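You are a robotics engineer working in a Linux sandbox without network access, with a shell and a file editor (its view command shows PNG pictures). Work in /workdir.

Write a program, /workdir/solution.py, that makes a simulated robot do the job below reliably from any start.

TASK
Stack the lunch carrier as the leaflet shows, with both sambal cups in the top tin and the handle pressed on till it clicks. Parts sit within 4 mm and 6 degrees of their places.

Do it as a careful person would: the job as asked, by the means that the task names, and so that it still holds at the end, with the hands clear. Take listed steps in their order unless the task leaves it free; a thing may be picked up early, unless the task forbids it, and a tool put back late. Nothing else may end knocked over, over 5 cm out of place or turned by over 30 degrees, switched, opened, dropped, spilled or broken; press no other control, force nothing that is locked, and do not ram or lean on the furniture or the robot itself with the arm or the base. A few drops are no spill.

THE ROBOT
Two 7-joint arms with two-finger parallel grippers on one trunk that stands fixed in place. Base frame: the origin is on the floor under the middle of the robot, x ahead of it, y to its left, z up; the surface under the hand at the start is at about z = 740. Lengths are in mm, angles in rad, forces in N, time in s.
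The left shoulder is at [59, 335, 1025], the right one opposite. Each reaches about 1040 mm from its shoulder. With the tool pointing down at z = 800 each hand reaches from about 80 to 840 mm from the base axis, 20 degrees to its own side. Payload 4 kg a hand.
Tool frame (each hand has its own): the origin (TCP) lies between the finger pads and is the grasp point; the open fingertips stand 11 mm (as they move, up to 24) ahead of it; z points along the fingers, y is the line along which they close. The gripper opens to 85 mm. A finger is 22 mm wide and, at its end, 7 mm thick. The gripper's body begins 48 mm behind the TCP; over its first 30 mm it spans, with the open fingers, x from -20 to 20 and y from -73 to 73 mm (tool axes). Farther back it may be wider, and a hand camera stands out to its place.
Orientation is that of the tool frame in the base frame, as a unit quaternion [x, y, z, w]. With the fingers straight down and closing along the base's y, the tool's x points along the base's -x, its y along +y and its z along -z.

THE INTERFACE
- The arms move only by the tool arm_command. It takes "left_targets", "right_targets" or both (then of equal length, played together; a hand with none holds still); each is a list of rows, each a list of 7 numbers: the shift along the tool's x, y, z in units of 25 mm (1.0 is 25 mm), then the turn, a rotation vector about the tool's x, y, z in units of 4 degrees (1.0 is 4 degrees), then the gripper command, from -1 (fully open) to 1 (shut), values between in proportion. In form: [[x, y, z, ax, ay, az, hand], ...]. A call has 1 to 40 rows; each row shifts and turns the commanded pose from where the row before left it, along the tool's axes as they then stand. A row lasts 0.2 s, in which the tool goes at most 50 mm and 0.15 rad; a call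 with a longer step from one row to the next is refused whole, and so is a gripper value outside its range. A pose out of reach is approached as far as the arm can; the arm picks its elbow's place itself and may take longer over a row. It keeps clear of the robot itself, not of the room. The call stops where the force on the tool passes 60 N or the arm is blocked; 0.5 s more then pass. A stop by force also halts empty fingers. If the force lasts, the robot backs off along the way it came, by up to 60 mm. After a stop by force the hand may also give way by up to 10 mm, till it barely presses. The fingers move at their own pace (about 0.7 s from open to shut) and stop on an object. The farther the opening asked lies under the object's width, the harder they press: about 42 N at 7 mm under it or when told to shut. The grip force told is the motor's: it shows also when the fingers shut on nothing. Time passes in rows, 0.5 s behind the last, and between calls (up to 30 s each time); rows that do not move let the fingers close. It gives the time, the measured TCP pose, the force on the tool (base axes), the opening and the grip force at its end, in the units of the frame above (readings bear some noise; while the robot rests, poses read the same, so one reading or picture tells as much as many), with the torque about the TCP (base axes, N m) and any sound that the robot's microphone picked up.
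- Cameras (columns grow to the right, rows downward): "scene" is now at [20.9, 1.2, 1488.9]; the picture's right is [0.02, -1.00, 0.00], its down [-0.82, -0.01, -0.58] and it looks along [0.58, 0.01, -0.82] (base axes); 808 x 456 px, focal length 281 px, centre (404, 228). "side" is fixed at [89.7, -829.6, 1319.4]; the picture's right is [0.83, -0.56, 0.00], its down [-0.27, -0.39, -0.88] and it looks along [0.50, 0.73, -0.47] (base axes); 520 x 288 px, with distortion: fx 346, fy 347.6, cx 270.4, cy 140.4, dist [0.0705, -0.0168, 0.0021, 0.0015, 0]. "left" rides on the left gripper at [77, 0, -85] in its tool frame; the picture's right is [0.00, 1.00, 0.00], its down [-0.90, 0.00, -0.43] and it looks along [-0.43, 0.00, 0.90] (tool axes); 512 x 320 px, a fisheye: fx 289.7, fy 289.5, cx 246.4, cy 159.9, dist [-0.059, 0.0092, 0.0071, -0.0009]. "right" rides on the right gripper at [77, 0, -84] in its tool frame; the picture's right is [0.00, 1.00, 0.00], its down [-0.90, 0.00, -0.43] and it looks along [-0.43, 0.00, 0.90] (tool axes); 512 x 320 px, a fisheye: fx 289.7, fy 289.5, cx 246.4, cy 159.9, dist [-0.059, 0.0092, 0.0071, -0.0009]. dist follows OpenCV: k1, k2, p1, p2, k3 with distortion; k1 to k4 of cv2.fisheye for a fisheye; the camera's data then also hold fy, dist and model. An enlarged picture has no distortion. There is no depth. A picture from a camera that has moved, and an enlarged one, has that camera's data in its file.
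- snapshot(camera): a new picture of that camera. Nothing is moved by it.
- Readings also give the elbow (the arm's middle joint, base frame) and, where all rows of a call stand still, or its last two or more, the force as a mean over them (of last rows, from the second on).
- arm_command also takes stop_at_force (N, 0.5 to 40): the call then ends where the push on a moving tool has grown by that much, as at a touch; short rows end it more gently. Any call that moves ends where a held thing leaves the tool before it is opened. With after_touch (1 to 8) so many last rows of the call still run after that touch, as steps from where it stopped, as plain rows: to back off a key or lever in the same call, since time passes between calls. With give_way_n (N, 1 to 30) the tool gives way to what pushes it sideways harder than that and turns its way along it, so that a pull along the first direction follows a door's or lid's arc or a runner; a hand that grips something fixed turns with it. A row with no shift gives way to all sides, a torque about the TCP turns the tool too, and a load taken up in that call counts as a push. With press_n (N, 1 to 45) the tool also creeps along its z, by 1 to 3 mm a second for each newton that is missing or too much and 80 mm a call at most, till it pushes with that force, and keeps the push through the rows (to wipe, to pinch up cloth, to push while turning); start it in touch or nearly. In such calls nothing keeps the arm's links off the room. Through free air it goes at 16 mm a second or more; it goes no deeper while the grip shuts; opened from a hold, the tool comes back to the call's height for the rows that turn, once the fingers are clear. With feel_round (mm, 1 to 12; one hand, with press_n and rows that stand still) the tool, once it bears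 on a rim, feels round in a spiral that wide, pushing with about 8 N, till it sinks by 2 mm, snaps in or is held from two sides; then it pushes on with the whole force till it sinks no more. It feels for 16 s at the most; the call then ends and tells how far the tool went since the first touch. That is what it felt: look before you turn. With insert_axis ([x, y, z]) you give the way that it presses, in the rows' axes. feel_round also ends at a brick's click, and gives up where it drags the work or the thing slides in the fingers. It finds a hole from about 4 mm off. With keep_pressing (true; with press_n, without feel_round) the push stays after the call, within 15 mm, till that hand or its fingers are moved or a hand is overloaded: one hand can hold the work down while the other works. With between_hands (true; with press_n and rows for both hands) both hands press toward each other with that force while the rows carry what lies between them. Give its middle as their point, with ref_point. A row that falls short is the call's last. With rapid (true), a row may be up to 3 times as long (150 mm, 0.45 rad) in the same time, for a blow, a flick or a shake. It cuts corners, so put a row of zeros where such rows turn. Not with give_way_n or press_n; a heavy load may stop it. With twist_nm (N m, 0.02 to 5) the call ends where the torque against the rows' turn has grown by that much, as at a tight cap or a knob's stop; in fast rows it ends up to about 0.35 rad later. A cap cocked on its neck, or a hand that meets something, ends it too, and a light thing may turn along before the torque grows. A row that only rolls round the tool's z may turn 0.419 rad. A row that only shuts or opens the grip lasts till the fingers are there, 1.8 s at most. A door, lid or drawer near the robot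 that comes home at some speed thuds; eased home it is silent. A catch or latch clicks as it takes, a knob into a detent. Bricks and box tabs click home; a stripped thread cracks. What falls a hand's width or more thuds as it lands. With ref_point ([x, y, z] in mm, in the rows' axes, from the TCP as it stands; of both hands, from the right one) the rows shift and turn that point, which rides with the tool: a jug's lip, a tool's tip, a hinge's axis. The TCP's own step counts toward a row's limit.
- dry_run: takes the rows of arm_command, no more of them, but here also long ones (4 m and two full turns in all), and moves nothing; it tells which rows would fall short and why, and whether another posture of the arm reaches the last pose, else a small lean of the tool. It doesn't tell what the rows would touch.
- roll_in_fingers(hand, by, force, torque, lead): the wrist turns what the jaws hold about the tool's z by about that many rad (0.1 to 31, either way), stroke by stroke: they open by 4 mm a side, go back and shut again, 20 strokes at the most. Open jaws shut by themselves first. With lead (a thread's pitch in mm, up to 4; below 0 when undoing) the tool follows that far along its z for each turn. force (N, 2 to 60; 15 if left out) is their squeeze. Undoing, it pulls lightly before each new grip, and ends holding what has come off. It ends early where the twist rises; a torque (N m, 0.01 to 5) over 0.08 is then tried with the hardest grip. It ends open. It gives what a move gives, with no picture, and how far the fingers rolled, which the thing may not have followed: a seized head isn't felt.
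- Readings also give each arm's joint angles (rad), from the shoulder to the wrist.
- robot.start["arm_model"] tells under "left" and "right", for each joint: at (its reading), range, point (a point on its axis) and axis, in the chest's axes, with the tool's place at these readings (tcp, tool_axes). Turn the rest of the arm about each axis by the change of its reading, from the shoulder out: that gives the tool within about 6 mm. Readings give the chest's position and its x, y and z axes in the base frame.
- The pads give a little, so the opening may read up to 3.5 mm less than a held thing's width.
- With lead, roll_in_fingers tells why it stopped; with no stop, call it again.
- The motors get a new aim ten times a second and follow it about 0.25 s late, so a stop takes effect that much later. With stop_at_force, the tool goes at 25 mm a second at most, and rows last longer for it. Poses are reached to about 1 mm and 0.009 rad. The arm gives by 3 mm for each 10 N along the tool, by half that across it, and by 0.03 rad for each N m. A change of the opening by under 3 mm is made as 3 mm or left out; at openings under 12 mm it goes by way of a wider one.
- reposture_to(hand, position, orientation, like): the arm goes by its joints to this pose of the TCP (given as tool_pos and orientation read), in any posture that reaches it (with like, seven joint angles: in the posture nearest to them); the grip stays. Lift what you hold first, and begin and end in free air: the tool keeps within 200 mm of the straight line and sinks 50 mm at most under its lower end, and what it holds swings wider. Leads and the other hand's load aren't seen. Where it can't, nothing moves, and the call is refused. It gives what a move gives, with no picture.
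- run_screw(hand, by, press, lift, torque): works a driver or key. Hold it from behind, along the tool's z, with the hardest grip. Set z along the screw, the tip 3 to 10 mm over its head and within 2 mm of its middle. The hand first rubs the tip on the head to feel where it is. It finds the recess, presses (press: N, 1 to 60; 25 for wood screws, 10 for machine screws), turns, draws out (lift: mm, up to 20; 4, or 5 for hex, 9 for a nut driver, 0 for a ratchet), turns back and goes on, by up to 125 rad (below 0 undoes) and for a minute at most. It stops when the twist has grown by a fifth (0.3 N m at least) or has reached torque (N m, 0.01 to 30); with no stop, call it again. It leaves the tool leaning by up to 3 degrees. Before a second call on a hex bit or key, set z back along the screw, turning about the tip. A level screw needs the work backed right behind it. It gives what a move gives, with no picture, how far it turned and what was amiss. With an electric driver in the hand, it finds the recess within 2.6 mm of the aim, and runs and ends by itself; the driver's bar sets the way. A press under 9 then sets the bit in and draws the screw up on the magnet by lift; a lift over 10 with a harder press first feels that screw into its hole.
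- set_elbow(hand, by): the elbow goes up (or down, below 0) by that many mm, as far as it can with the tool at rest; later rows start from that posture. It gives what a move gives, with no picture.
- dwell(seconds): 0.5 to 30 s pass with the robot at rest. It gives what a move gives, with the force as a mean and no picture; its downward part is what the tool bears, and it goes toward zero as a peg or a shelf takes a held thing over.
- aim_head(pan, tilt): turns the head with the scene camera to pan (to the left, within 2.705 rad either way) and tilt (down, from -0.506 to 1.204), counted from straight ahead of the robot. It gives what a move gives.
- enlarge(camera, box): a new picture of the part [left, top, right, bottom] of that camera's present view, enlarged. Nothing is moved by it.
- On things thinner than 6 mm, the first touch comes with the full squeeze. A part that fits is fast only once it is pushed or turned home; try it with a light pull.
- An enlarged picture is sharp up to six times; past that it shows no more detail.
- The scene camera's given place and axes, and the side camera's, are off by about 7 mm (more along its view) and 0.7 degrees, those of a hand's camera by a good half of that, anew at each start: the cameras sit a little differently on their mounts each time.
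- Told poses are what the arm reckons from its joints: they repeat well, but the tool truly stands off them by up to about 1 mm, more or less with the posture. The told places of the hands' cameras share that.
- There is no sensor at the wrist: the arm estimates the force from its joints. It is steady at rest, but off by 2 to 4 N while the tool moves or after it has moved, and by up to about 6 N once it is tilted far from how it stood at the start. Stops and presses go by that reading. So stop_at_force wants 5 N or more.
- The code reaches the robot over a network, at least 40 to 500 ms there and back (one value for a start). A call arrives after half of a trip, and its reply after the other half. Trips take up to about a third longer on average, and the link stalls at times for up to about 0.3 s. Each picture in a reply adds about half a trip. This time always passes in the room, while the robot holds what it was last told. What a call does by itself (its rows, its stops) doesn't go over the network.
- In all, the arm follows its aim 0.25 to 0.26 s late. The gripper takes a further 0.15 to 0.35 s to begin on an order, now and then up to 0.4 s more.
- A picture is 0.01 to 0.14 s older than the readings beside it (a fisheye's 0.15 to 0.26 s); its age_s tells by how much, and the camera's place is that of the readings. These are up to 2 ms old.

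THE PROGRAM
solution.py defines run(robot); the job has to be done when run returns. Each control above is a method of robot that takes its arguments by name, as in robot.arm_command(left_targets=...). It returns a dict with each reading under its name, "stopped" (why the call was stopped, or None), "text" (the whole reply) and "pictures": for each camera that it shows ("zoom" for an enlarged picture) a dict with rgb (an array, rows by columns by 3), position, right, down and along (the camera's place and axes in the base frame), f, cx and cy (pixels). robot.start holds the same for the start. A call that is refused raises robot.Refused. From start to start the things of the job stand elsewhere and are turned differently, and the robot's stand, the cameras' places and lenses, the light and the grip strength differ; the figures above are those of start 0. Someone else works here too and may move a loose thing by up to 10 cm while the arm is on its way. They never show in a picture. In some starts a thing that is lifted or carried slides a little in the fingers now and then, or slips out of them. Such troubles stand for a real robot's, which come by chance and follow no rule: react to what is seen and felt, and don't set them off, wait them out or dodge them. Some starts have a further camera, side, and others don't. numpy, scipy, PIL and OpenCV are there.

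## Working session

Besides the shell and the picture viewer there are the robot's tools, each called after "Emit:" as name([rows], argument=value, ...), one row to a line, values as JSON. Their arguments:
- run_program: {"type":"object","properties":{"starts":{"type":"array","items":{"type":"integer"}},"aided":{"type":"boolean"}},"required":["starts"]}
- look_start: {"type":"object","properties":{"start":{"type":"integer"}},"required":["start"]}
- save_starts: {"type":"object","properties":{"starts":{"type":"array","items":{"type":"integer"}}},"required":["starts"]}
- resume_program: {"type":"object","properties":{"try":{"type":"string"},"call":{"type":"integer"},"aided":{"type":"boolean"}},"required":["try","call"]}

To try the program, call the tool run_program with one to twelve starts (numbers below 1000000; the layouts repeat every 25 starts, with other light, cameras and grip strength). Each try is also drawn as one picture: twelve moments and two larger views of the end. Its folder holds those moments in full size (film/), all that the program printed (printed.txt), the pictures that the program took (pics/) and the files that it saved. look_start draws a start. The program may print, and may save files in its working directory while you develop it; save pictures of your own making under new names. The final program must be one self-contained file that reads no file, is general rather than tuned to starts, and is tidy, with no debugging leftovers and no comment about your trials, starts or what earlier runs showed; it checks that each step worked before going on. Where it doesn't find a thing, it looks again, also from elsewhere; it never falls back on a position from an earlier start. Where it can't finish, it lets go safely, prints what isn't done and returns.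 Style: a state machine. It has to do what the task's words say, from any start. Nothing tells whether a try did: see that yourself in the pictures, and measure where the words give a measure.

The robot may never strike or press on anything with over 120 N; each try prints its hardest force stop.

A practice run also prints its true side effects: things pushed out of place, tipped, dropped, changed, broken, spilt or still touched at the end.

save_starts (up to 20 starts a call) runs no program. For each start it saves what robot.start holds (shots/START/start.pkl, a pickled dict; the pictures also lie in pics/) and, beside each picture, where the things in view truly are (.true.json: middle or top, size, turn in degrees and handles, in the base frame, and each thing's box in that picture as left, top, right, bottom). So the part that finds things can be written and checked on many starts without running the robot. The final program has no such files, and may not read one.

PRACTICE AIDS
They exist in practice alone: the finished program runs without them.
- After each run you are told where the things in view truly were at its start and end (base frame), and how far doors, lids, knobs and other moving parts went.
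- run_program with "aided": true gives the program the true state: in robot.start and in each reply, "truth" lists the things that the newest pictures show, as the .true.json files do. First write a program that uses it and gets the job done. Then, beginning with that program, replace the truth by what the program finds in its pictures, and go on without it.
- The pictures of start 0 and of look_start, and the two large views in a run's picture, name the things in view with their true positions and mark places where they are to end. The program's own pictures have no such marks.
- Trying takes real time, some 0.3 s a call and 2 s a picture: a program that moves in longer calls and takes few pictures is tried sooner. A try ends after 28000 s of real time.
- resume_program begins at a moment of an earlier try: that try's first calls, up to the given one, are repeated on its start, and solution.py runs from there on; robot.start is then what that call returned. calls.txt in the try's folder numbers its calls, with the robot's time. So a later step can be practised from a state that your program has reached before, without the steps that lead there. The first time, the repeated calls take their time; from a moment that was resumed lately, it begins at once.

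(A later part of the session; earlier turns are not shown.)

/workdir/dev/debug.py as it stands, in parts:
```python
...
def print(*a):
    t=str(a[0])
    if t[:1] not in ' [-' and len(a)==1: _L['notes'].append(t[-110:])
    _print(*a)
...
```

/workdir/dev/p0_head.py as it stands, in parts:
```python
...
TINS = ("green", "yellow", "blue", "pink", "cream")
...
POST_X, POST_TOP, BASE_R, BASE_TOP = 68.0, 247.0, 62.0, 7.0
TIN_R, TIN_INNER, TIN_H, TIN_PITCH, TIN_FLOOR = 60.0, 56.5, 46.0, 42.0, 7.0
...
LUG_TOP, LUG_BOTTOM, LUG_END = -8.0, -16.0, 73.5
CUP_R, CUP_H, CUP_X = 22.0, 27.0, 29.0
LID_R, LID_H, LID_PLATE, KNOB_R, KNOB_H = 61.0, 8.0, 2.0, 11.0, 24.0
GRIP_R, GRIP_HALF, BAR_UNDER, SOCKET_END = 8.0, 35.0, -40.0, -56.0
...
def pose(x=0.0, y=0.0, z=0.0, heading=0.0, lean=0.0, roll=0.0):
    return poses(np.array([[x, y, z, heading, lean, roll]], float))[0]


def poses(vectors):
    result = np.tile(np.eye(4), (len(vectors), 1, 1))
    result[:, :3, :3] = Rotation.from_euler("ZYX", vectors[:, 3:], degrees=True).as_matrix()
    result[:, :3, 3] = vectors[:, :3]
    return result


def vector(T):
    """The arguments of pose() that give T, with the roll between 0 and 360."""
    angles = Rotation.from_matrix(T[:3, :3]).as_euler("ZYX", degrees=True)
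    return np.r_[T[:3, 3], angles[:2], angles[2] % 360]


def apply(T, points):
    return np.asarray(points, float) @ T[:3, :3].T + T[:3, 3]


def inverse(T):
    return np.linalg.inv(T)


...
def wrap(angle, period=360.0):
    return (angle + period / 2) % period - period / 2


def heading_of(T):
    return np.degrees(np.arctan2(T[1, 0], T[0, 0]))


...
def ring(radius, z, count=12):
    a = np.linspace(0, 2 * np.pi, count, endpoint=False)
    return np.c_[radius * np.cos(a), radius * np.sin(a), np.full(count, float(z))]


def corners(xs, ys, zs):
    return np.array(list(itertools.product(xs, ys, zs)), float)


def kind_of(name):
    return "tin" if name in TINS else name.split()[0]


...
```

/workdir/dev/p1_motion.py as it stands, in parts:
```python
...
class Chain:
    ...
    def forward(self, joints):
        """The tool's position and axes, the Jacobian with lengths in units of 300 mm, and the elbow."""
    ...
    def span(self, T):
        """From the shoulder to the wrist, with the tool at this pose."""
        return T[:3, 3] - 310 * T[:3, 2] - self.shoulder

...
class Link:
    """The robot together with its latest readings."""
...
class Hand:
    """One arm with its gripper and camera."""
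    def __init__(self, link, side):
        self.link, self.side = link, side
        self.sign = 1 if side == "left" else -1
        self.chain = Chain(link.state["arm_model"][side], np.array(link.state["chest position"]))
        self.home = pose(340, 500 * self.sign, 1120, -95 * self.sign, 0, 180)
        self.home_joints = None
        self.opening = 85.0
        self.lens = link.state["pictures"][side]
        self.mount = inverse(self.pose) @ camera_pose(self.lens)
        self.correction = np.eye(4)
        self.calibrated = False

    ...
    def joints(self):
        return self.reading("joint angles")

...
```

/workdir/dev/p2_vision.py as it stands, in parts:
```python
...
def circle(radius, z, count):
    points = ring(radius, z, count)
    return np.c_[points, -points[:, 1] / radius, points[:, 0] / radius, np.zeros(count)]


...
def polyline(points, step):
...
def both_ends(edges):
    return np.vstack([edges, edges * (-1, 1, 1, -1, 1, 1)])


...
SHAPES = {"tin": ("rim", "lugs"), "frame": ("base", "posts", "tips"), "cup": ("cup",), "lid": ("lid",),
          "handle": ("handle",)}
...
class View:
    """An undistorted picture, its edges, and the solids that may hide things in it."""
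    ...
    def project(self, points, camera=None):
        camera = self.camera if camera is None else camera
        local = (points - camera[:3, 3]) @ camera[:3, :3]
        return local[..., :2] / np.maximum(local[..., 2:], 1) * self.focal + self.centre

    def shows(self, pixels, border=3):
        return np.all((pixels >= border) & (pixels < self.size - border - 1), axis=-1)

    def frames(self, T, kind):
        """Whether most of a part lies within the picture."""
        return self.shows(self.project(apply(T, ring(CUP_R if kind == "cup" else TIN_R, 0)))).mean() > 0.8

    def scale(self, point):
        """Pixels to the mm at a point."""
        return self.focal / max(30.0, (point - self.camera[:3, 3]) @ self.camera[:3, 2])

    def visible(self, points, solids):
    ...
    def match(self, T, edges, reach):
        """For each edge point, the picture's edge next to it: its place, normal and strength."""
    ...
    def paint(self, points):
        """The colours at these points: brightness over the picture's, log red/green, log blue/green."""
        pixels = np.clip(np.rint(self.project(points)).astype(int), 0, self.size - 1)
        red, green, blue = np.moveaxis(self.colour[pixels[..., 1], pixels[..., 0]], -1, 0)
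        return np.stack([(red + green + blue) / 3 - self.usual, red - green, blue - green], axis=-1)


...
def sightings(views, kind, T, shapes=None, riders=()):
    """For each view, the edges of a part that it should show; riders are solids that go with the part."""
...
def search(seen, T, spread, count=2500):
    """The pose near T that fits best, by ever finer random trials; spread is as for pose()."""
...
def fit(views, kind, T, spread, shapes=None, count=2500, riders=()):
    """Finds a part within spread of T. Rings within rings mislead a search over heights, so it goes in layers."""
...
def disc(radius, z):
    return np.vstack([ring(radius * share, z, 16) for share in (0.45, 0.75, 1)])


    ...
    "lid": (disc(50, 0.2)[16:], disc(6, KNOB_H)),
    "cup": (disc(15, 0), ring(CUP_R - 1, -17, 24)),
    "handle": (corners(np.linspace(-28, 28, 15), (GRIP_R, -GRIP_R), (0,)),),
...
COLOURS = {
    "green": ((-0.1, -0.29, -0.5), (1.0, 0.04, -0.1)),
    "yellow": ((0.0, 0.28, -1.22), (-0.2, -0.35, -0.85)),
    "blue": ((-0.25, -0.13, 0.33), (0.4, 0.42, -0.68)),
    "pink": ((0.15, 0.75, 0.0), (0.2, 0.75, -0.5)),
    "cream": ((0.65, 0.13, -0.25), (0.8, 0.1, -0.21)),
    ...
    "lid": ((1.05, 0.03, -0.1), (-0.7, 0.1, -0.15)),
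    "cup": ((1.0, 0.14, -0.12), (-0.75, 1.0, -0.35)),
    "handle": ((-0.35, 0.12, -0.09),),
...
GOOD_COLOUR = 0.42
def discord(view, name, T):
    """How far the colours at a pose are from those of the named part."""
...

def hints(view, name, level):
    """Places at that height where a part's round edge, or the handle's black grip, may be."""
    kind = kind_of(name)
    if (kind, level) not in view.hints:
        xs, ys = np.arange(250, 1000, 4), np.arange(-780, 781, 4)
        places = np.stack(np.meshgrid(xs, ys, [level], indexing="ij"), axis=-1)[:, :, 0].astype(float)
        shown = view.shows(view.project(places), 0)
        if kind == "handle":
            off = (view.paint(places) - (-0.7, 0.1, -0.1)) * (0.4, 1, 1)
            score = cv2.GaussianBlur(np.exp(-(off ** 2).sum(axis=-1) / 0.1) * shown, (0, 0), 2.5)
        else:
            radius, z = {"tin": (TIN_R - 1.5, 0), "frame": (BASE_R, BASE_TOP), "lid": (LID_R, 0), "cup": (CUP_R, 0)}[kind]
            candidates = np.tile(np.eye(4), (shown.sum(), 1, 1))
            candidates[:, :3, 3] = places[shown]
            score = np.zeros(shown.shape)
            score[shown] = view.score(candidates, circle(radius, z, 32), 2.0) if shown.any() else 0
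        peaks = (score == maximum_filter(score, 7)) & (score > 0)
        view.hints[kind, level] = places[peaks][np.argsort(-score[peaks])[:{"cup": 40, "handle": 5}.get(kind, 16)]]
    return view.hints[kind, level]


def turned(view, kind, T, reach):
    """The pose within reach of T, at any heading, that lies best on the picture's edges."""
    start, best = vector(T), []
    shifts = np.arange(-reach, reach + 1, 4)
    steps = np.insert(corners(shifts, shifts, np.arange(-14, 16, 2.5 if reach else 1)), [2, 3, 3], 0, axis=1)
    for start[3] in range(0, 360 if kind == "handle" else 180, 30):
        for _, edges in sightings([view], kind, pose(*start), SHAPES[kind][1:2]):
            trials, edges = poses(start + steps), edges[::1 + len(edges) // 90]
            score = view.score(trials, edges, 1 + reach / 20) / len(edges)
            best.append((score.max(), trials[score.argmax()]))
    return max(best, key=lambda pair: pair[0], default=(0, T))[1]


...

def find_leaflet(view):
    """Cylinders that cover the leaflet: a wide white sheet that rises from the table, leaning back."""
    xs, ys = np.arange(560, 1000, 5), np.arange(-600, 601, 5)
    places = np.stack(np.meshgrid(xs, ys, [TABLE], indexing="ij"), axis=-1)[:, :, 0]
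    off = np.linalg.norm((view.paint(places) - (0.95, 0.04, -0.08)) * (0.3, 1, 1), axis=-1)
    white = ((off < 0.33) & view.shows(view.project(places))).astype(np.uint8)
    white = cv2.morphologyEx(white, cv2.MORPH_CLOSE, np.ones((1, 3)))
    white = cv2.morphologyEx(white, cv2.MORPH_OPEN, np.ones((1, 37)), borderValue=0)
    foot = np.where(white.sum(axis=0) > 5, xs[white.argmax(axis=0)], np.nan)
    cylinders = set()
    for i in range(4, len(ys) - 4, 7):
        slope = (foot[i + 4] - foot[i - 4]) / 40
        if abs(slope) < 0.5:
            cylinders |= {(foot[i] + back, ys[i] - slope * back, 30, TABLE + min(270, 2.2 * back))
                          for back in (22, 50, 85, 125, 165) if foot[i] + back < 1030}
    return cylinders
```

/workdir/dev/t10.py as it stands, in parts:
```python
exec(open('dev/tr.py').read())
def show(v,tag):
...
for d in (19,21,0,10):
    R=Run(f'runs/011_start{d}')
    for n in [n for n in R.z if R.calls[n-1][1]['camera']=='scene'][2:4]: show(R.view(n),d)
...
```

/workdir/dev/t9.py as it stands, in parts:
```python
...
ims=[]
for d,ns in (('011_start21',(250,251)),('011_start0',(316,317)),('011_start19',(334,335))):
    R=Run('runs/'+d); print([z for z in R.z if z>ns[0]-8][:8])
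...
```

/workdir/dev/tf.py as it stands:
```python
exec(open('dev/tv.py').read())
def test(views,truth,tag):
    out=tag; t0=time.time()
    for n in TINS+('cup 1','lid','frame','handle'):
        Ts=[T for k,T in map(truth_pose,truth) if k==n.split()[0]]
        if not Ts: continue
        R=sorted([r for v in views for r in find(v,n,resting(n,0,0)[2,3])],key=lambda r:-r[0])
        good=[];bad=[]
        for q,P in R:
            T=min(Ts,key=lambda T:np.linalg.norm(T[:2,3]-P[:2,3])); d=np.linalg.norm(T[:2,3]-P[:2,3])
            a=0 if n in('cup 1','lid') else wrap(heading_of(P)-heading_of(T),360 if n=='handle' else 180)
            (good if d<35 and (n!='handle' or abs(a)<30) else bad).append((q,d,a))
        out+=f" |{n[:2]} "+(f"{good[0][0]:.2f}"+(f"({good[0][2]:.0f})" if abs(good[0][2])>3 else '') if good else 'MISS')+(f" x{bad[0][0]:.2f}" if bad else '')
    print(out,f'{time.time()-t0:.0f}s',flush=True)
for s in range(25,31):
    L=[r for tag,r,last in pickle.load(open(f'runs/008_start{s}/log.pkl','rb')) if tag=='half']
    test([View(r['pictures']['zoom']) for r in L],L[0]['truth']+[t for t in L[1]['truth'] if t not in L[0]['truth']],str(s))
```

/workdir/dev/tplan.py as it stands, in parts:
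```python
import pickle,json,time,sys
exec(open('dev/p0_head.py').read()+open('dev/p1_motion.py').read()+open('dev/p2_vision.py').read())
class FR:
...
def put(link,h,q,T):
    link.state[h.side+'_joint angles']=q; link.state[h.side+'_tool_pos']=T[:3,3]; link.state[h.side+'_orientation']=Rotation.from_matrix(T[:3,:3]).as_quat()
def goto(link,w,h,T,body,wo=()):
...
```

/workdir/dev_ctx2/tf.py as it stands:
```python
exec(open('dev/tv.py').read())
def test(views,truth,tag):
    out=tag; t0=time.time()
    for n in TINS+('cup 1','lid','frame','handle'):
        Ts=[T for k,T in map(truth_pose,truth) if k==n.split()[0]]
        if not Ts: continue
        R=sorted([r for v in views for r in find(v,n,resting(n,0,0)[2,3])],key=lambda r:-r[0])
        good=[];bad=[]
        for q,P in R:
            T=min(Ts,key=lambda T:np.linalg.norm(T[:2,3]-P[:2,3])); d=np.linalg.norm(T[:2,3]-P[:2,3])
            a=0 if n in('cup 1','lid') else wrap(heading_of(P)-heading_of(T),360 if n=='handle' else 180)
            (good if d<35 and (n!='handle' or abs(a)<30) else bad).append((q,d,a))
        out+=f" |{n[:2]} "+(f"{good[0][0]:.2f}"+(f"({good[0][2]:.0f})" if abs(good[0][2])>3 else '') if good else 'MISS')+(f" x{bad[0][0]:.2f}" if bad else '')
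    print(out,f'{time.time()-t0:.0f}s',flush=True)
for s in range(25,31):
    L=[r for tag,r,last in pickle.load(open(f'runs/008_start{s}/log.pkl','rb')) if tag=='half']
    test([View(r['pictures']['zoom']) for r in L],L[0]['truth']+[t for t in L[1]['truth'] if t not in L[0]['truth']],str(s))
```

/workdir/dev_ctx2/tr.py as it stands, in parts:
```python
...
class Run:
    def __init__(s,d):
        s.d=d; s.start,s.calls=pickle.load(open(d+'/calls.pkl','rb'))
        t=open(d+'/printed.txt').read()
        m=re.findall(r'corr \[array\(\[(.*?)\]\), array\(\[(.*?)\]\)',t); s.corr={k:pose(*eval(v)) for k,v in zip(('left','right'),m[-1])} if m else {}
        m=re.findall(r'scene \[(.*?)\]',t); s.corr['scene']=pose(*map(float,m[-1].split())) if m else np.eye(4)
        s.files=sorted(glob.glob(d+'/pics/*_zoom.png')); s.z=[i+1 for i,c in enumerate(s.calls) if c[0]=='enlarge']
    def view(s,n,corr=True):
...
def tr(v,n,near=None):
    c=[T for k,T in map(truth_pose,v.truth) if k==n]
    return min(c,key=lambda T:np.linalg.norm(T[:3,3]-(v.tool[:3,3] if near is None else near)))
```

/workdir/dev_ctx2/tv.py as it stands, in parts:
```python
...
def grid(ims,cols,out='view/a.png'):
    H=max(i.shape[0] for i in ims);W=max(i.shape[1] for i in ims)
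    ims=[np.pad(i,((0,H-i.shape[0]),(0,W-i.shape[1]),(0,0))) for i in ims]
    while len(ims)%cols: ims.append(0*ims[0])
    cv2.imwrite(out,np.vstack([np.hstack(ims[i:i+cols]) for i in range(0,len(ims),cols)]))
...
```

```bash
cd /workdir && cat > dev/t11.py <<'E'
exec(open('dev/tr.py').read())
R=Run('runs/011_start10')
class FR:
    def __init__(s,d): s.start=d
link=Link(FR(R.start)); h=Hand(link,'right'); print(R.start['arm_model']['right']['range'])
q=h.joints.copy()
for a in (0,0.1,0.2,0.25,0.33,0.4,0.5,0.6):
  o=[]
  for b in (0,1.0,1.5):
    q[3]=a; q[5]=b; tcp,Rm,J,e=h.chain.forward(q); T=np.eye(4); T[:3,:3]=Rm; T[:3,3]=tcp; o.append(np.linalg.norm(h.chain.span(T)).round(1))
  print(a,o)
for d in (0,10,19,21):
    R=Run(f'runs/011_start{d}')
    J=np.array([c[2][s+'_joint angles'] for c in R.calls for s in ('left','right') if s+'_joint angles' in c[2]]); print(J.min(0),J.max(0))
E
python3 dev/t11.py
cat > dev/t12.py <<'E'
exec(open('dev/tr.py').read())
# top fits in align views
for d in (0,10,19,21):
    R=Run(f'runs/011_start{d}'); L=open(R.d+'/printed.txt').read().split('\n')
    for i,l in enumerate(L):
        m=re.match(r'\[\d+s #\d+\] (.*) align',l)
        if not m: continue
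        name=m[1]; n=int(re.search(r'fit#(\d+)',L[i+1])[1]); kind=kind_of(name)
        if kind=='handle' and n>260 and d==21: continue
        if kind in('tin','handle'): n-=1
        v=R.view(n)
        top={'cup':'cream','lid':'cream','handle':'lid'}.get(kind) or (('frame',)+TINS)[TINS.index(name)]
        try: H=tr(v,name.split()[0]); F=tr(v,'frame'); P=tr(v,top)
        except ValueError: print(d,name,'no truth'); continue
        v.solids+=[(kind,H)]+([('frame',F)] if top!='frame' else [])+([('cup',T) for k,T in map(truth_pose,v.truth) if k=='cup' and T[2,3]>900 and T[2,3]<950])
        o=f'{d} {name} #{n} '
        for sz in (0,3):
            f=fit([v],kind_of(top),P@pose(1,-1),(4,4,sz,0,0,0)); o+=f' | {f.support:.2f} {(f.pose-P)[:3,3].round(1)}'
        f=fit([v],kind_of(top),P@pose(25,-20),(4,4,3,0,0,0)); f2=fit([v],kind_of(top),P@pose(-8,6),(4,4,3,0,0,0))
        print(o,f'wrong {f.support:.2f} {f2.support:.2f}',flush=True)
E
python3 dev/t12.py
```

```text
[[-3.05433, 3.05433], [-2.19911, 2.19911], [-3.05433, 3.05433], [0.03491, 2.53073], [-3.05433, 3.05433], [-2.04204, 2.04204], [-3.05433, 3.05433]]
0 [np.float64(734.8), np.float64(735.0), np.float64(735.2)]
0.1 [np.float64(733.6), np.float64(733.9), np.float64(734.1)]
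0.2 [np.float64(730.7), np.float64(730.9), np.float64(731.2)]
0.25 [np.float64(728.6), np.float64(728.8), np.float64(729.1)]
0.33 [np.float64(724.2), np.float64(724.5), np.float64(724.7)]
0.4 [np.float64(719.5), np.float64(719.8), np.float64(720.0)]
0.5 [np.float64(711.2), np.float64(711.5), np.float64(711.8)]
0.6 [np.float64(701.2), np.float64(701.6), np.float64(701.8)]
[-0.764 -0.74  -0.77   0.44  -0.988  0.635 -2.178] [1.618 1.367 1.103 2.033 1.656 1.843 2.672]
[-1.688  0.021 -1.388  0.494 -0.85   0.499 -2.227] [0.967 1.126 0.545 2.087 0.59  1.749 2.7  ]
[-1.66   0.017 -1.255  0.4   -0.864 -1.407 -2.466] [1.056 1.339 0.628 2.414 0.834 1.689 2.704]
[-1.716 -0.597 -1.391  0.625 -0.684 -1.705 -1.794] [1.449 1.241 1.278 2.231 2.642 1.721 2.492]
0 green #36  | 0.74 [-0.3 -0.6  0. ] | 0.76 [-0.1 -0.4 -0.7] wrong 0.10 0.45
0 yellow #64  | 1.00 [ 0.3 -0.8  0. ] | 0.99 [ 0.4 -0.8  1.2] wrong 0.13 0.69
0 blue #93  | 0.89 [-0.1 -1.8  0. ] | 0.89 [-0.2 -1.9  0.6] wrong 0.41 0.88
0 pink #122  | 0.97 [ 0.3 -1.9  0. ] | 0.98 [ 0.2 -1.9  0.9] wrong 0.11 0.70
0 cream #151  | 0.99 [ 0.5 -1.8  0. ] | 0.98 [ 0.5 -1.9  0.7] wrong 0.14 0.54
0 cup 1 #182  | 0.46 [1.7 0.7 0. ] | 0.90 [ 1.6  0.7 -1. ] wrong 0.12 0.52
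0 cup 1 #190  | 0.60 [1.5 0.6 0. ] | 0.89 [ 1.5  0.6 -0.8] wrong 0.12 0.53
0 cup 1 #218  | 0.86 [ 1.  -1.2  0. ] | 0.88 [ 1.1 -1.5 -0.7] wrong 0.23 0.69
0 cup 2 #242  | 0.90 [0.7 0.6 0. ] | 0.91 [ 0.7  0.8 -0.6] wrong 0.15 0.28
0 lid #268  | 0.78 [1.5 0.9 0. ] | 0.93 [ 1.5  0.8 -0.5] wrong 0.20 0.67
0 handle #316  | 0.79 [1.9 0.2 0. ] | 0.78 [ 2.1  0.1 -0.2] wrong 0.19 0.79
10 green #36  | 0.77 [-0.1 -0.2  0. ] | 0.78 [-0.3 -0.4  0.6] wrong 0.27 0.49
10 yellow #65  | 0.98 [0.5 0.5 0. ] | 0.97 [0.3 1.1 1.4] wrong 0.27 0.96
10 blue #94  | 0.99 [-0.2 -1.2  0. ] | 0.99 [-0.2 -1.1 -0.5] wrong 0.34 0.55
10 pink #144  | 0.92 [ 0.1 -0.8  0. ] | 0.95 [ 0.1 -0.7 -0.6] wrong 0.38 0.48
10 cream #171  | 0.90 [ 0.  -0.8  0. ] | 0.91 [-0.  -0.3 -3.1] wrong 0.73 0.67
10 cup 1 #200  | 0.97 [-0.1 -0.5  0. ] | 0.97 [-0.1 -0.4 -0.2] wrong 0.24 0.56
19 green #36  | 0.68 [-1.7  0.5  0. ] | 0.75 [-1.   0.6 -1.5] wrong 0.22 0.58
19 yellow #67  | 0.91 [0.6 0.6 0. ] | 0.90 [0.3 0.8 2.5] wrong 0.15 0.64
19 blue #98  | 0.81 [-0.4 -0.5  0. ] | 0.82 [-0.3 -0.5 -0.3] wrong 0.13 0.57
19 pink #126  | 0.91 [ 0.7 -0.8  0. ] | 0.96 [ 0.3 -0.4  3.7] wrong 0.20 0.60
19 cream #153  | 0.90 [-1.1  0.3  0. ] | 0.94 [-0.7  0.5 -3.2] wrong 0.12 0.66
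19 cup 1 #183  | 0.93 [-0.7  0.7  0. ] | 0.92 [-0.7  0.8 -0.6] wrong 0.12 0.65
19 cup 2 #247  | 0.68 [-0.5 -1.3  0. ] | 0.78 [-0.4 -1.  -1.3] wrong 0.25 0.78
19 lid #288  | 0.83 [ 0.1 -0.4  0. ] | 0.87 [ 0.1 -0.4  0.2] wrong 0.16 0.24
19 handle #369  | 0.78 [ 1.9 -0.7  0. ] | 0.82 [ 0.2 -0.9  0.9] wrong 0.27 0.78
21 green #36  | 0.87 [ 0. -1.  0.] | 0.84 [-0.2 -1.   1. ] wrong 0.07 0.61
21 yellow #67  | 0.98 [-0.4 -1.6  0. ] | 0.98 [-0.7 -1.6  2.2] wrong 0.23 0.98
21 blue #95  | 0.94 [ 0.8 -1.5  0. ] | 0.96 [ 0.3 -1.5  3. ] wrong 0.16 0.64
21 pink #122  | 0.95 [-0.8 -0.4  0. ] | 0.96 [-0.6 -0.3 -1.4] wrong 0.09 0.60
21 cream #152  | 0.94 [-1.  -0.1  0. ] | 0.95 [-1. -0. -1.] wrong 0.60 0.56
21 cup 1 #180  | 0.95 [-1.1 -0.2  0. ] | 0.94 [-1.1 -0.2  0.1] wrong 0.14 0.39
21 cup 2 #202  | 0.81 [-0.9 -0.7  0. ] | 0.81 [-0.9 -0.6 -0.2] wrong 0.16 0.31
21 lid #226  | 0.98 [-0.5 -0.8  0. ] | 0.83 [-0.5 -0.7 -0.2] wrong 0.15 0.18
21 handle #250  | 0.62 [4.2 3.4 0. ] | 0.86 [-0.2  0.   2.5] wrong 0.37 0.84
```

```bash
cd /workdir && python3 - <<'E'
import re
p='dev/p2_vision.py'; s=open(p).read()
s=s.replace('''            off = (view.paint(places) - (-0.7, 0.1, -0.1)) * (0.4, 1, 1)
            score = cv2.GaussianBlur(np.exp(-(off ** 2).sum(axis=-1) / 0.1) * shown, (0, 0), 2.5)
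''','''            off = (view.paint(places) - (-0.7, 0.1, -0.1)) * (0.4, 1, 1)
            black = np.exp(-(off ** 2).sum(axis=-1) / 0.1)
            score = (cv2.GaussianBlur(black, (0, 0), 2.5) - 1.5 * cv2.GaussianBlur(black, (0, 0), 6)) * shown
''')
s=s.replace('''        view.hints[kind, level] = places[peaks][np.argsort(-score[peaks])[:{"cup": 40, "handle": 5}.get(kind, 16)]]
''','''        places = places[peaks][np.argsort(-score[peaks])[:100]]
        view.hints[kind, level] = places[view.visible(places, [])][:{"cup": 40, "handle": 6}.get(kind, 16)]
''')
s=s.replace('''"cup": (disc(15, 0), ring(CUP_R - 1, -17, 24)),''','''"cup": (disc(15, 0), ring(CUP_R - 1.8, -14, 24)),''')
s=s.replace('''(-0.75, 1.0, -0.35)),''','''(-0.75, 1.2, -0.25)),''')
s=s.replace('''        return np.stack([(red + green + blue) / 3 - self.usual, red - green, blue - green], axis=-1)''','''        return np.stack([(red + green + blue) / 3 - self.usual, np.minimum(red - green, 1.3), blue - green], axis=-1)''')
open(p,'w').write(s)
E
cat > dev/t13.py <<'E'
exec(open('dev/tr.py').read())
def test(v,tag):
    Ts=[T for k,T in map(truth_pose,v.truth) if k=='handle' and v.shows(v.project(T[:3,3]))]
    h=hints(v,'handle',748.); t0=time.time(); o=''
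    if Ts and len(h): d=np.linalg.norm(h[:,:2]-Ts[0][:2,3],axis=1); o=f'hint {d.argmin()} {d.min():.0f}'
    for place in h:
        f=fit([v],'handle',turned(v,'handle',pose(*place,roll=93),28),(4,0,4,0,4,0),count=300); off=discord(v,'handle',f.pose)
        good=Ts and np.linalg.norm(f.pose[:2,3]-Ts[0][:2,3])<35
        if good or f.support>0.4 and off<0.6: o+=f" | {'OK' if good else 'x'} {f.support:.2f} c{off:.2f}"+(f" {wrap(heading_of(f.pose)-heading_of(Ts[0])):.0f}" if good else '')
    print(tag,len(Ts),o,f'{time.time()-t0:.0f}s',flush=True)
R=Run('runs/011_start21')
for n in [n for n in R.z if 393<n<408]: test(R.view(n),f'sweep{n}')
for d in (0,10,19,21):
    R=Run(f'runs/011_start{d}')
    zs=[n for n in R.z if R.calls[n-1][1]['camera']=='scene']
    for n in zs[:4]: test(R.view(n,n>20),f'{d}#{n}')
for s in range(25,31):
    for r in [r for tag,r,last in pickle.load(open(f'runs/008_start{s}/log.pkl','rb')) if tag=='half']:
        v=View(r['pictures']['zoom']); v.truth=r['truth']; test(v,s)
E
python3 dev/t13.py
```

```text
sweep395 1 hint 2 49 | x 0.82 c0.10 | x 0.82 c0.10 1s
sweep397 1 hint 2 49 | x 0.76 c0.11 | x 0.76 c0.11 1s
sweep400 1 hint 2 204 | x 0.43 c0.37 | x 0.48 c0.49 1s
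sweep402 1 hint 5 54 | x 0.96 c0.08 1s
sweep405 0  | x 0.48 c0.28 | x 0.48 c0.28 | x 0.48 c0.31 1s
sweep407 0  | x 0.42 c0.09 | x 0.45 c0.17 1s
0#5 1 hint 5 259 | x 0.47 c0.48 | x 0.52 c0.11 1s
0#6 0  | x 0.41 c0.23 | x 0.45 c0.18 1s
0#24 1 hint 5 223 | x 0.44 c0.09 | x 0.45 c0.50 1s
0#25 0  | x 0.46 c0.46 | x 0.50 c0.18 1s
10#5 1 hint 4 17 | OK 0.88 c0.23 1 | OK 0.88 c0.23 1 1s
10#6 0  | x 0.47 c0.41 1s
10#24 1 hint 4 15 | x 0.41 c0.53 | OK 0.91 c0.23 1 | OK 0.91 c0.23 1 1s
10#25 0  | x 0.42 c0.30 | x 0.49 c0.46 1s
19#5 1 hint 2 21 | OK 0.91 c0.22 1 | OK 0.91 c0.22 1 1s
19#6 0  | x 0.44 c0.35 | x 0.49 c0.39 1s
19#24 1 hint 1 19 | x 0.40 c0.53 | OK 0.92 c0.23 -0 | OK 0.92 c0.23 -0 | x 0.50 c0.45 1s
19#25 0  | x 0.43 c0.50 | x 0.45 c0.50 | x 0.41 c0.45 1s
21#5 1 hint 0 28 | OK 0.92 c0.14 -0 | OK 0.44 c0.15 26 1s
21#6 0  | x 0.42 c0.60 1s
21#24 1 hint 1 10 | OK 0.94 c0.14 -0 | OK 0.94 c0.14 -0 1s
21#25 0  1s
25 1 hint 2 16 | OK 0.84 c0.17 1 | OK 0.84 c0.17 1 | x 0.54 c0.48 | x 0.45 c0.26 1s
25 0  1s
26 1 hint 3 5 | OK 0.84 c0.14 -0 | OK 0.84 c0.14 -0 | x 0.47 c0.59 1s
26 0  | x 0.44 c0.10 1s
27 1 hint 2 24 | x 0.44 c0.48 | OK 0.79 c0.09 -2 | OK 0.77 c0.09 -2 | x 0.42 c0.40 | x 0.53 c0.57 1s
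27 0  | x 0.44 c0.47 | x 0.50 c0.57 1s
28 1 hint 1 1 | OK 0.88 c0.09 -1 | OK 0.88 c0.09 -1 | x 0.41 c0.26 | x 0.43 c0.60 1s
28 0  | x 0.42 c0.57 | x 0.59 c0.14 1s
29 1 hint 3 15 | x 0.51 c0.50 | OK 0.78 c0.25 3 | OK 0.79 c0.24 3 1s
29 0  1s
30 1 hint 5 328 | x 0.45 c0.59 | x 0.55 c0.59 | x 0.40 c0.52 | x 0.40 c0.52 1s
30 0  | x 0.44 c0.57 | x 0.53 c0.57 | x 0.41 c0.51 1s
```

```bash
cd /workdir && cat > dev/t14.py <<'E'
exec(open('dev/tr.py').read())
vs=[Run('runs/011_start0').view(24),Run('runs/011_start10').view(24)]
for s in (30,25,27,29):
    r=[r for tag,r,last in pickle.load(open(f'runs/008_start{s}/log.pkl','rb')) if tag=='half'][0]
    v=View(r['pictures']['zoom']); v.truth=r['truth']; v.rgb=r['pictures']['zoom']['rgb']; vs.append(v)
ims=[]
for v in vs:
    T=[T for k,T in map(truth_pose,v.truth) if k=='handle'][0]
    f=fit([v],'handle',T,(20,0,20,0,5,0)); print(T[:2,3],f.support,np.median(v.paint(apply(f.pose,corners(np.linspace(-28,28,15),(GRIP_R,),(0,)))),0).round(2),v.paint(apply(f.pose,corners((0,),(GRIP_R,),(-12,-8,-4,0,4,8,12))))[:,0].round(2),v.scale(T[:3,3]))
    x,y=v.project(T[:3,3]).astype(int); ims.append(cv2.resize(np.pad(v.rgb,((70,70),(70,70),(0,0)))[y:y+140,x:x+140,::-1],None,fx=2,fy=2,interpolation=cv2.INTER_CUBIC))
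grid(ims,3)
E
python3 dev/t14.py
```

```text
[755.78846164 467.92085582] 0.9391304347826087 [ 0.05  0.11 -0.06] [-0.6  -0.17 -0.12  0.05  0.21  0.24  0.23] 0.6391667980693344
[713.96345853 319.41828372] 0.9004329004329005 [ 0.2   0.07 -0.07] [-1.   -0.38  0.    0.2  -0.03 -0.02 -0.  ] 0.6513704080634706
[678.3672938  423.74696887] 0.897196261682243 [-0.2  -0.02 -0.06] [-0.53 -0.56 -0.47 -0.2  -0.43 -0.56 -0.63] 0.675520808893315
[755.78846164 467.92085582] 0.8434782608695652 [ 0.07  0.17 -0.07] [-0.71 -0.19 -0.15  0.07  0.21  0.25  0.26] 0.6439309915568492
[530.47828469 552.802766  ] 0.8009478672985783 [-0.24  0.15 -0.17] [-0.66 -0.59 -0.24 -0.21 -0.06 -0.38 -0.63] 0.7446927780940108
[803.03712607 438.81103291] 0.7652173913043478 [ 0.09  0.28 -0.22] [-0.39 -0.37  0.04  0.05  0.09  0.13  0.19] 0.6267343524256384
```

View /workdir/view/a.png

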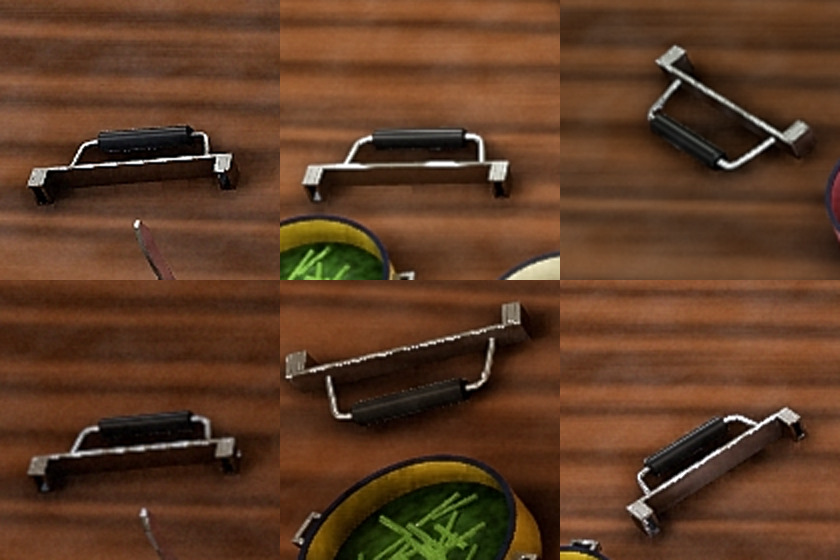

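```bash
cd /workdir && python3 - <<'E'
p='dev/p2_vision.py'; s=open(p).read()
s=s.replace('''            off = (view.paint(places) - (-0.7, 0.1, -0.1)) * (0.4, 1, 1)
            black = np.exp(-(off ** 2).sum(axis=-1) / 0.1)
            score = (cv2.GaussianBlur(black, (0, 0), 2.5) - 1.5 * cv2.GaussianBlur(black, (0, 0), 6)) * shown
''','''            off = (view.paint(places) - COLOURS["handle"][0]) * (0.35, 1, 1)
            grey = np.exp(-(off ** 2).sum(axis=-1) / 0.1)
            score = (cv2.GaussianBlur(grey, (0, 0), 2.0) - 1.3 * cv2.GaussianBlur(grey, (0, 0), 6)) * shown
''')
s=s.replace('''{"cup": 40, "handle": 6}.get(kind, 16)''','''40 if kind == "cup" else 16''')
s=s.replace("or the handle's black grip, may be","or the handle's dark grip, may be")
open(p,'w').write(s)
E
sed -i 's/if good or f.support>0.4 and off<0.6/if good and f.support>0.6 or f.support>0.52 and off<0.45/; s/<35$/<55/' dev/t13.py; python3 dev/t13.py | grep -v " 0  [0-9]s"
```

```text
sweep395 1 hint 1 52 | OK 0.82 c0.10 179 | OK 0.82 c0.10 179 | x 0.62 c0.12 | x 0.54 c0.29 3s
sweep397 1 hint 14 49 | OK 0.76 c0.11 -180 3s
sweep400 1 hint 10 52 | x 0.54 c0.22 | OK 0.95 c0.09 179 3s
sweep402 1 hint 2 50 | OK 0.96 c0.08 180 | OK 0.96 c0.07 179 3s
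0#5 1 hint 13 178 | x 0.53 c0.11 3s
0#24 1 hint 3 238 3s
10#5 1 hint 3 26 | OK 0.88 c0.23 1 | OK 0.88 c0.23 1 3s
10#24 1 hint 6 25 | OK 0.91 c0.23 1 | OK 0.91 c0.23 1 3s
19#5 1 hint 0 15 | OK 0.91 c0.22 1 | OK 0.91 c0.22 1 | x 0.56 c0.41 3s
19#24 1 hint 0 21 | OK 0.92 c0.23 -0 | OK 0.92 c0.23 -0 3s
21#5 1 hint 0 10 | OK 0.92 c0.14 -0 | OK 0.92 c0.14 -0 3s
21#24 1 hint 1 18 | OK 0.94 c0.14 -0 | OK 0.94 c0.14 -0 3s
25 1 hint 2 21 | OK 0.84 c0.17 1 | OK 0.84 c0.17 1 3s
26 1 hint 1 5 | OK 0.84 c0.14 -0 | OK 0.84 c0.14 -0 3s
27 1 hint 0 24 | OK 0.77 c0.09 -2 | OK 0.79 c0.09 -2 3s
28 1 hint 6 7 | x 0.53 c0.14 | OK 0.88 c0.09 -1 | OK 0.88 c0.09 -1 | x 0.53 c0.44 3s
28 0  | x 0.59 c0.14 | x 0.55 c0.13 | x 0.53 c0.40 3s
29 1 hint 7 8 | x 0.53 c0.33 | OK 0.78 c0.25 3 | OK 0.79 c0.24 3 3s
29 0  | x 0.56 c0.30 3s
30 1 hint 9 13 | OK 0.89 c0.16 0 3s
30 0  | x 0.57 c0.26 3s
```

```bash
cd /workdir && cat > dev/t14.py <<'E'
exec(open('dev/tr.py').read())
view=Run('runs/011_start0').view(24)
xs, ys = np.arange(250, 1000, 4), np.arange(-780, 781, 4)
places = np.stack(np.meshgrid(xs, ys, [748.], indexing="ij"), axis=-1)[:, :, 0].astype(float)
shown = view.shows(view.project(places), 0)
off = (view.paint(places) - COLOURS["handle"][0]) * (0.35, 1, 1)
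grey = np.exp(-(off ** 2).sum(axis=-1) / 0.1)
score = (cv2.GaussianBlur(grey, (0, 0), 2.0) - 1.3 * cv2.GaussianBlur(grey, (0, 0), 6)) * shown
f=lambda a:cv2.cvtColor(cv2.resize(np.clip(a*255,0,255).astype(np.uint8)[::-1,::-1][:,:250],None,fx=2,fy=2),cv2.COLOR_GRAY2BGR)
grid([f(grey),f(score*3),cv2.resize(view.rgb[...,::-1],None,fx=.7,fy=.7)],3); print(hints(view,'handle',748.)[:,:2].tolist(), score[126,312])
E
python3 dev/t14.py
```

```text
[[546.0, 712.0], [546.0, 744.0], [546.0, 780.0], [810.0, 700.0], [878.0, 112.0], [822.0, -36.0], [818.0, -64.0], [422.0, 488.0], [890.0, 4.0], [866.0, 248.0], [254.0, 676.0], [782.0, 780.0], [890.0, -28.0], [306.0, 528.0], [750.0, 192.0], [978.0, 264.0]] -0.02578677905112059
```

View /workdir/view/a.png

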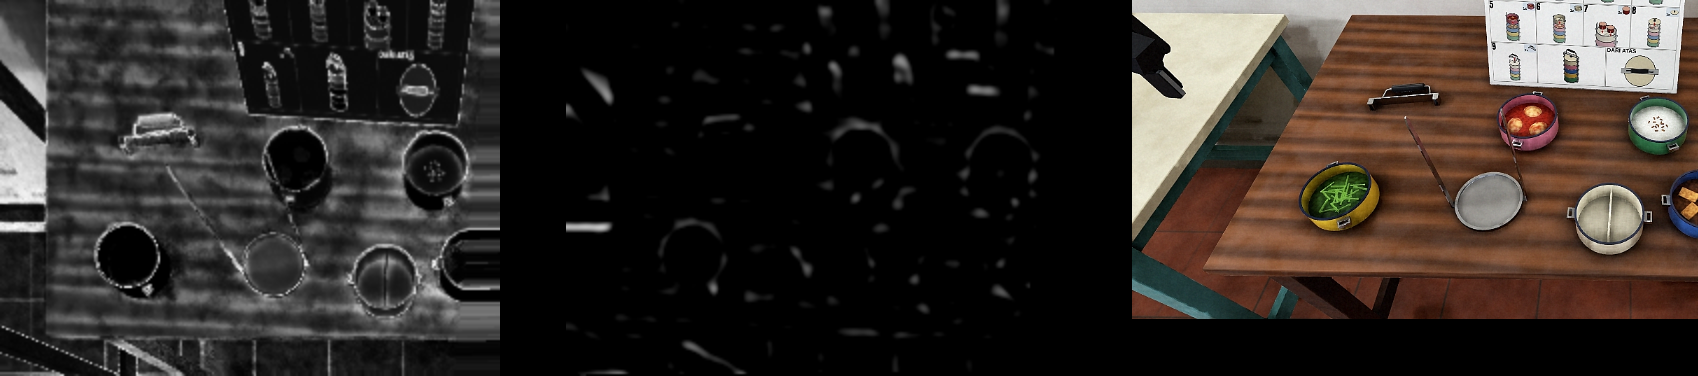

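```bash
cd /workdir && python3 - <<'E'
p='dev/p2_vision.py'; s=open(p).read()
a=s.index('def hints('); b=s.index('def turned(')
s=s[:a]+'''def sketch(kind):
    """A few edges of a part on the table that show from anywhere above, and the turns in which to try them."""
    if kind != "handle":
        radius, z = {"tin": (TIN_R - 1.5, 0), "frame": (BASE_R, BASE_TOP), "lid": (LID_R, 0), "cup": (CUP_R, 0)}[kind]
        return circle(radius, z, 32), [pose()]
    bar, inner = BAR_UNDER + 1.5, LUG_END - 11
    half = np.vstack([polyline([(0, 10, bar), (LUG_END, 10, bar)], 18),
                      polyline([(LUG_END, 10, bar), (LUG_END, 10, SOCKET_END), (inner, 10, SOCKET_END), (inner, 10, bar)], 9),
                      polyline([(GRIP_HALF, 0, 0), (46.5, 0, -4), (51.5, 0, -33)], 9),
                      *(polyline([(0, 2, z), (GRIP_HALF, 2, z)], 18) for z in (-GRIP_R, GRIP_R))])
    return both_ends(half), [pose(heading=heading, roll=93) for heading in range(0, 360, 8)]


def hints(view, kind, level):
    """Poses at that height where a part of this kind may be, the likeliest first."""
    if (kind, level) not in view.hints:
        xs, ys = np.arange(250, 1000, 4), np.arange(-780, 781, 4)
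        places = np.stack(np.meshgrid(xs, ys, [level], indexing="ij"), axis=-1)[:, :, 0].astype(float)
        shown = view.shows(view.project(places), 0)
        edges, turns = sketch(kind)
        scores = np.zeros((len(turns), *shown.shape), np.float32)
        for score, turn in zip(scores, turns if shown.any() else ()):
            candidates = np.tile(turn, (shown.sum(), 1, 1))
            candidates[:, :3, 3] = places[shown]
            score[shown] = view.score(candidates, edges, 2.0)
        score, best = scores.max(axis=0), scores.argmax(axis=0)
        peaks = np.argwhere((score == maximum_filter(score, 7)) & (score > 0))
        peaks = sorted(map(tuple, peaks), key=lambda peak: -score[peak])[:40 if kind == "cup" else 16]
        view.hints[kind, level] = [pose(*places[peak]) @ turns[best[peak]] for peak in peaks]
    return view.hints[kind, level]


'''+s[b:]
open(p,'w').write(s)
E
cat > dev/t13.py <<'E'
exec(open('dev/tr.py').read())
def test(v,tag):
    Ts=[T for k,T in map(truth_pose,v.truth) if k=='handle' and v.shows(v.project(T[:3,3]))]
    t0=time.time(); o=''
    for i,P in enumerate(hints(v,'handle',748.)):
        f=fit([v],'handle',P,(6,0,6,0,6,0),count=300); off=discord(v,'handle',f.pose)
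        good=Ts and np.linalg.norm(f.pose[:2,3]-Ts[0][:2,3])<55
        if good and f.support>0.6 or f.support>0.52 and off<0.45: o+=f" | {i} {'OK' if good else 'x'} {f.support:.2f} c{off:.2f}"+(f" {wrap(heading_of(f.pose)-heading_of(Ts[0])):.0f}" if good else '')
    print(tag,len(Ts),o,f'{time.time()-t0:.0f}s',flush=True)
R=Run('runs/011_start21')
for n in [n for n in R.z if 393<n<408]: test(R.view(n),f'sweep{n}')
for d in (0,10,19,21):
    R=Run(f'runs/011_start{d}')
    zs=[n for n in R.z if R.calls[n-1][1]['camera']=='scene']
    for n in zs[:4]: test(R.view(n,n>20),f'{d}#{n}')
for s in range(25,31):
    for r in [r for tag,r,last in pickle.load(open(f'runs/008_start{s}/log.pkl','rb')) if tag=='half']:
        v=View(r['pictures']['zoom']); v.truth=r['truth']; test(v,s)
E
python3 dev/t13.py | grep -v " 0  [0-9]s"
```

```text
sweep395 1  | 0 OK 0.82 c0.10 179 3s
sweep397 1  | 0 OK 0.77 c0.12 180 3s
sweep400 1  | 0 OK 0.95 c0.09 179 3s
sweep402 1  | 0 OK 0.96 c0.08 179 | 15 x 0.53 c0.30 3s
0#5 1  | 0 OK 0.91 c0.15 -0 3s
0#24 1  | 0 OK 0.94 c0.16 0 | 13 OK 0.58 c0.28 -2 3s
10#5 1  | 0 OK 0.88 c0.23 1 | 3 OK 0.62 c0.27 0 | 13 OK 0.53 c0.24 -13 3s
10#24 1  | 0 OK 0.90 c0.23 1 | 3 OK 0.59 c0.26 1 | 11 OK 0.54 c0.28 1 3s
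19#5 1  | 0 OK 0.92 c0.22 1 | 5 x 0.54 c0.41 3s
19#6 0  | 1 x 0.54 c0.39 3s
19#24 1  | 0 OK 0.91 c0.24 0 3s
21#5 1  | 0 OK 0.92 c0.14 -1 | 5 x 0.57 c0.35 3s
21#6 0  | 3 x 0.58 c0.42 3s
21#24 1  | 0 OK 0.94 c0.14 -0 | 5 x 0.55 c0.39 3s
21#25 0  | 1 x 0.54 c0.44 3s
25 1  | 0 OK 0.84 c0.17 1 3s
26 1  | 0 OK 0.82 c0.13 -0 3s
26 0  | 0 x 0.54 c0.38 3s
27 1  | 0 OK 0.79 c0.09 -2 3s
27 0  | 3 x 0.55 c0.42 4s
28 1  | 0 OK 0.88 c0.09 -1 3s
28 0  | 0 x 0.58 c0.45 3s
29 1  | 0 OK 0.76 c0.24 2 | 14 x 0.55 c0.43 3s
29 0  | 0 x 0.56 c0.39 | 11 x 0.56 c0.43 3s
30 1  | 0 OK 0.89 c0.16 0 3s
30 0  | 1 x 0.58 c0.36 3s
```

```bash
cd /workdir && python3 - <<'E'
p='dev/p2_vision.py'; s=open(p).read()
a=s.index('def turned('); b=s.index('def find_leaflet(')
s=s[:a]+'''def turned(view, kind, T):
    """The pose of a tin or the frame at T, turned so that its lugs or uprights lie best on the picture's edges."""
    steps, best = poses(np.c_[np.zeros((30, 3)), np.arange(-14, 16), np.zeros((30, 2))]), []
    for heading in range(0, 180, 30):
        start = T @ pose(heading=heading)
        for _, edges in sightings([view], kind, start, SHAPES[kind][1:2]):
            edges = edges[::1 + len(edges) // 90]
            score = view.score(start @ steps, edges, 1) / len(edges)
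            best.append((score.max(), start @ steps[score.argmax()]))
    return max(best, key=lambda pair: pair[0], default=(0, T))[1]


def find(view, name, level):
    """All poses at that height where the picture shows such a part, each with how well it does."""
    kind, result = kind_of(name), []
    for T in hints(view, kind, level):
        if discord(view, name, T) > GOOD_COLOUR + 0.2 * (kind == "handle"):
            continue
        found = fit([view], kind, T, (6, 0, 6, 0, 6, 0) if kind == "handle" else (6, 6, 0, 0, 0, 0), SHAPES[kind][:1], 250)
        if kind in ("tin", "frame"):
            found = fit([view], kind, turned(view, kind, found.pose), (3, 3, 0, 5, 0, 0), count=300)
        off = discord(view, name, found.pose)
        if found.support > (0.65 if kind == "handle" else 0.5) and off < GOOD_COLOUR and view.frames(found.pose, kind):
            result.append((found.support - off, found.pose))
    return result


'''+s[b:]
s=s.replace("range(0, 360, 8)]","range(0, 360, 10)]")
open(p,'w').write(s)
E
(python3 dev/tf.py > /tmp/tf.txt &) 
cat > dev/t8.py <<'E'
exec(open('dev/tr.py').read())
rng=np.random.default_rng(0)
for d,held in (('011_start21',((248,),(250,251),(257,),(303,304),(312,),(346,347),(362,),(385,))),('011_start0',((295,),(314,),(316,317),(324,))),('011_start19',((318,),(335,),(369,370),(375,)))):
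    R=Run('runs/'+d)
    for ns in held:
        vs=[R.view(n) for n in ns]; T=tr(vs[0],'handle'); out=f'{ns}'
        for sp in ((4,4,3,4,1,4),(10,10,3,10,1,10)):
            o=[]
            for k in range(6):
                f=fit(vs,'handle',T@pose(*rng.uniform(-2.5,2.5,6)*(1,1,.3,1,.2,1)),sp); o.append(np.r_[f.support*10,wrap(vector(inverse(T)@f.pose))])
            o=np.array(o); out+=f' | best {o[o[:,0].argmax()].round(1)} ptp {np.ptp(o,axis=0).round(1)[[0,1,2,4,6]]}'
        print(re.sub(' +',' ',out),flush=True)
E
python3 dev/t8.py; cat /tmp/tf.txt
```

```text
(248,) | best [ 9.5 0.5 -1.9 -0.5 -0.7 -0.4 1.4] ptp [0.3 0.1 0.2 0.1 0.1] | best [ 9.4 0.5 -1.9 -0.5 -0.8 -0.3 1.4] ptp [0.2 0.1 0.2 0.1 0.1]
(250, 251) | best [ 9. -0.4 -1.1 2.1 -0.6 -0. 3.3] ptp [1.2 0.5 2.1 5.3 1.6] | best [ 8.9 -0.4 -1.1 2.1 -0.6 -0. 3.3] ptp [0.2 0.1 0.5 0. 1.7]
(257,) | best [ 8.8 -1.1 -0.6 2.2 -1.2 0.1 0.3] ptp [0.6 0.6 2.4 5.2 1.6] | best [ 8.8 -1.1 -0.7 2.2 -1.2 0.1 0.2] ptp [0.7 0.5 2.6 5.3 1.5]
(303, 304) | best [ 9.1 -0.3 -0.1 2.8 -0.8 -0. 0.8] ptp [0.3 0.2 0.6 0. 1.8] | best [ 9.1 -0.3 -0.1 2.8 -0.8 -0.1 0.7] ptp [0.3 0.2 0.6 0. 1.8]
(312,) | best [ 9.4 -0.3 -1.7 2. -0.6 0.4 1.9] ptp [0.4 0.1 0.5 0.1 1.1] | best [ 9.4 -0.3 -1.6 2. -0.5 0.3 1.9] ptp [1.4 0.4 0.3 1.5 0.8]
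(346, 347) | best [ 9.3 -0.6 -0. 2.3 -0.9 0.1 -0.1] ptp [0.6 0. 0.6 0.1 1.7] | best [ 9.3 -0.6 0. 2.3 -0.9 0.1 -0.1] ptp [0.6 0. 0.5 0. 1.6]
(362,) | best [ 9.4 -0.1 0.3 2.5 -0.6 0.2 -0.2] ptp [0.2 0. 0.1 0. 0.2] | best [ 9.5 -0.1 0.3 2.5 -0.6 0.2 -0.2] ptp [1.2 0.6 2.1 5.3 1.4]
(385,) | best [ 9.6 0.1 -1.5 -0.4 0.5 -0.8 0.8] ptp [0.4 0.1 0.9 0.9 0.2] | best [ 9.5 0.1 -1.6 -0.4 0.5 -0.8 0.8] ptp [0.6 0.1 1. 1. 0.2]
(295,) | best [ 9.2 -2.1 -1.6 1. 1. -0. 1.2] ptp [0.1 0. 0.1 0.1 0. ] | best [ 9.2 -2.1 -1.6 1. 1. -0. 1.2] ptp [0.1 0. 0.1 0.2 0. ]
(314,) | best [ 8.9 0.7 -2.5 -1.2 0.9 -0.1 1.2] ptp [0.2 0.3 1.3 1.5 0.2] | best [ 9. 1. -1.4 -0.8 -0.5 0.6 1.3] ptp [0.4 0.3 1.3 1.5 0.1]
(316, 317) | best [ 8. 0.4 -1.2 -1. -0.2 -0.1 -1.7] ptp [0.1 0.1 0.2 0.1 0.1] | best [ 8.7 0.1 -2.6 -1. 0. -0.4 -0.1] ptp [0.7 0.3 1.4 0.3 1.6]
(324,) | best [ 8.6 0.3 -1.6 -1.1 0.3 -0.2 -0.4] ptp [0.4 0.4 1.6 0.5 1.6] | best [ 8.8 0.2 -2.8 -1. 1.3 -0.1 0.1] ptp [0.6 0.4 2.6 1.3 2.1]
(318,) | best [ 9.7 -1.6 -0.8 1.6 1.1 -0.3 1.6] ptp [0.2 0. 0.1 0.2 0.1] | best [ 9.8 -1.6 -0.7 1.6 1. -0.3 1.6] ptp [0.2 0. 0.2 0.3 0. ]
(335,) | best [ 9.5 -0.7 -0.8 0.8 -0. -0.8 -0.5] ptp [0.3 0.2 0.2 0.2 0.1] | best [ 9.5 -0.6 -0.8 0.8 -0. -0.8 -0.6] ptp [0.4 0.1 0.2 0.2 0.1]
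(369, 370) | best [ 9.3 -1.6 -1.2 0.5 -0.5 -0.2 0.6] ptp [0.5 0.2 1.1 0.2 2. ] | best [ 9.3 -1.6 -1.2 0.5 -0.5 -0.2 0.6] ptp [0.4 0.2 1.3 0.3 2. ]
(375,) | best [ 9.2 -2.3 -0.7 0.2 -1. -0.2 -0.5] ptp [0.6 0.3 1.7 0.4 1.9] | best [ 9.2 -2.3 -0.6 0.2 -1. -0.2 -0.6] ptp [0.7 0.3 1.6 0.4 1.8]
25 |gr 0.76 |ye 0.80 |bl 0.78 |pi 0.76 |cr 0.92 |cu 0.85 |li 0.89 |fr 0.72 |ha 0.67 8s
```

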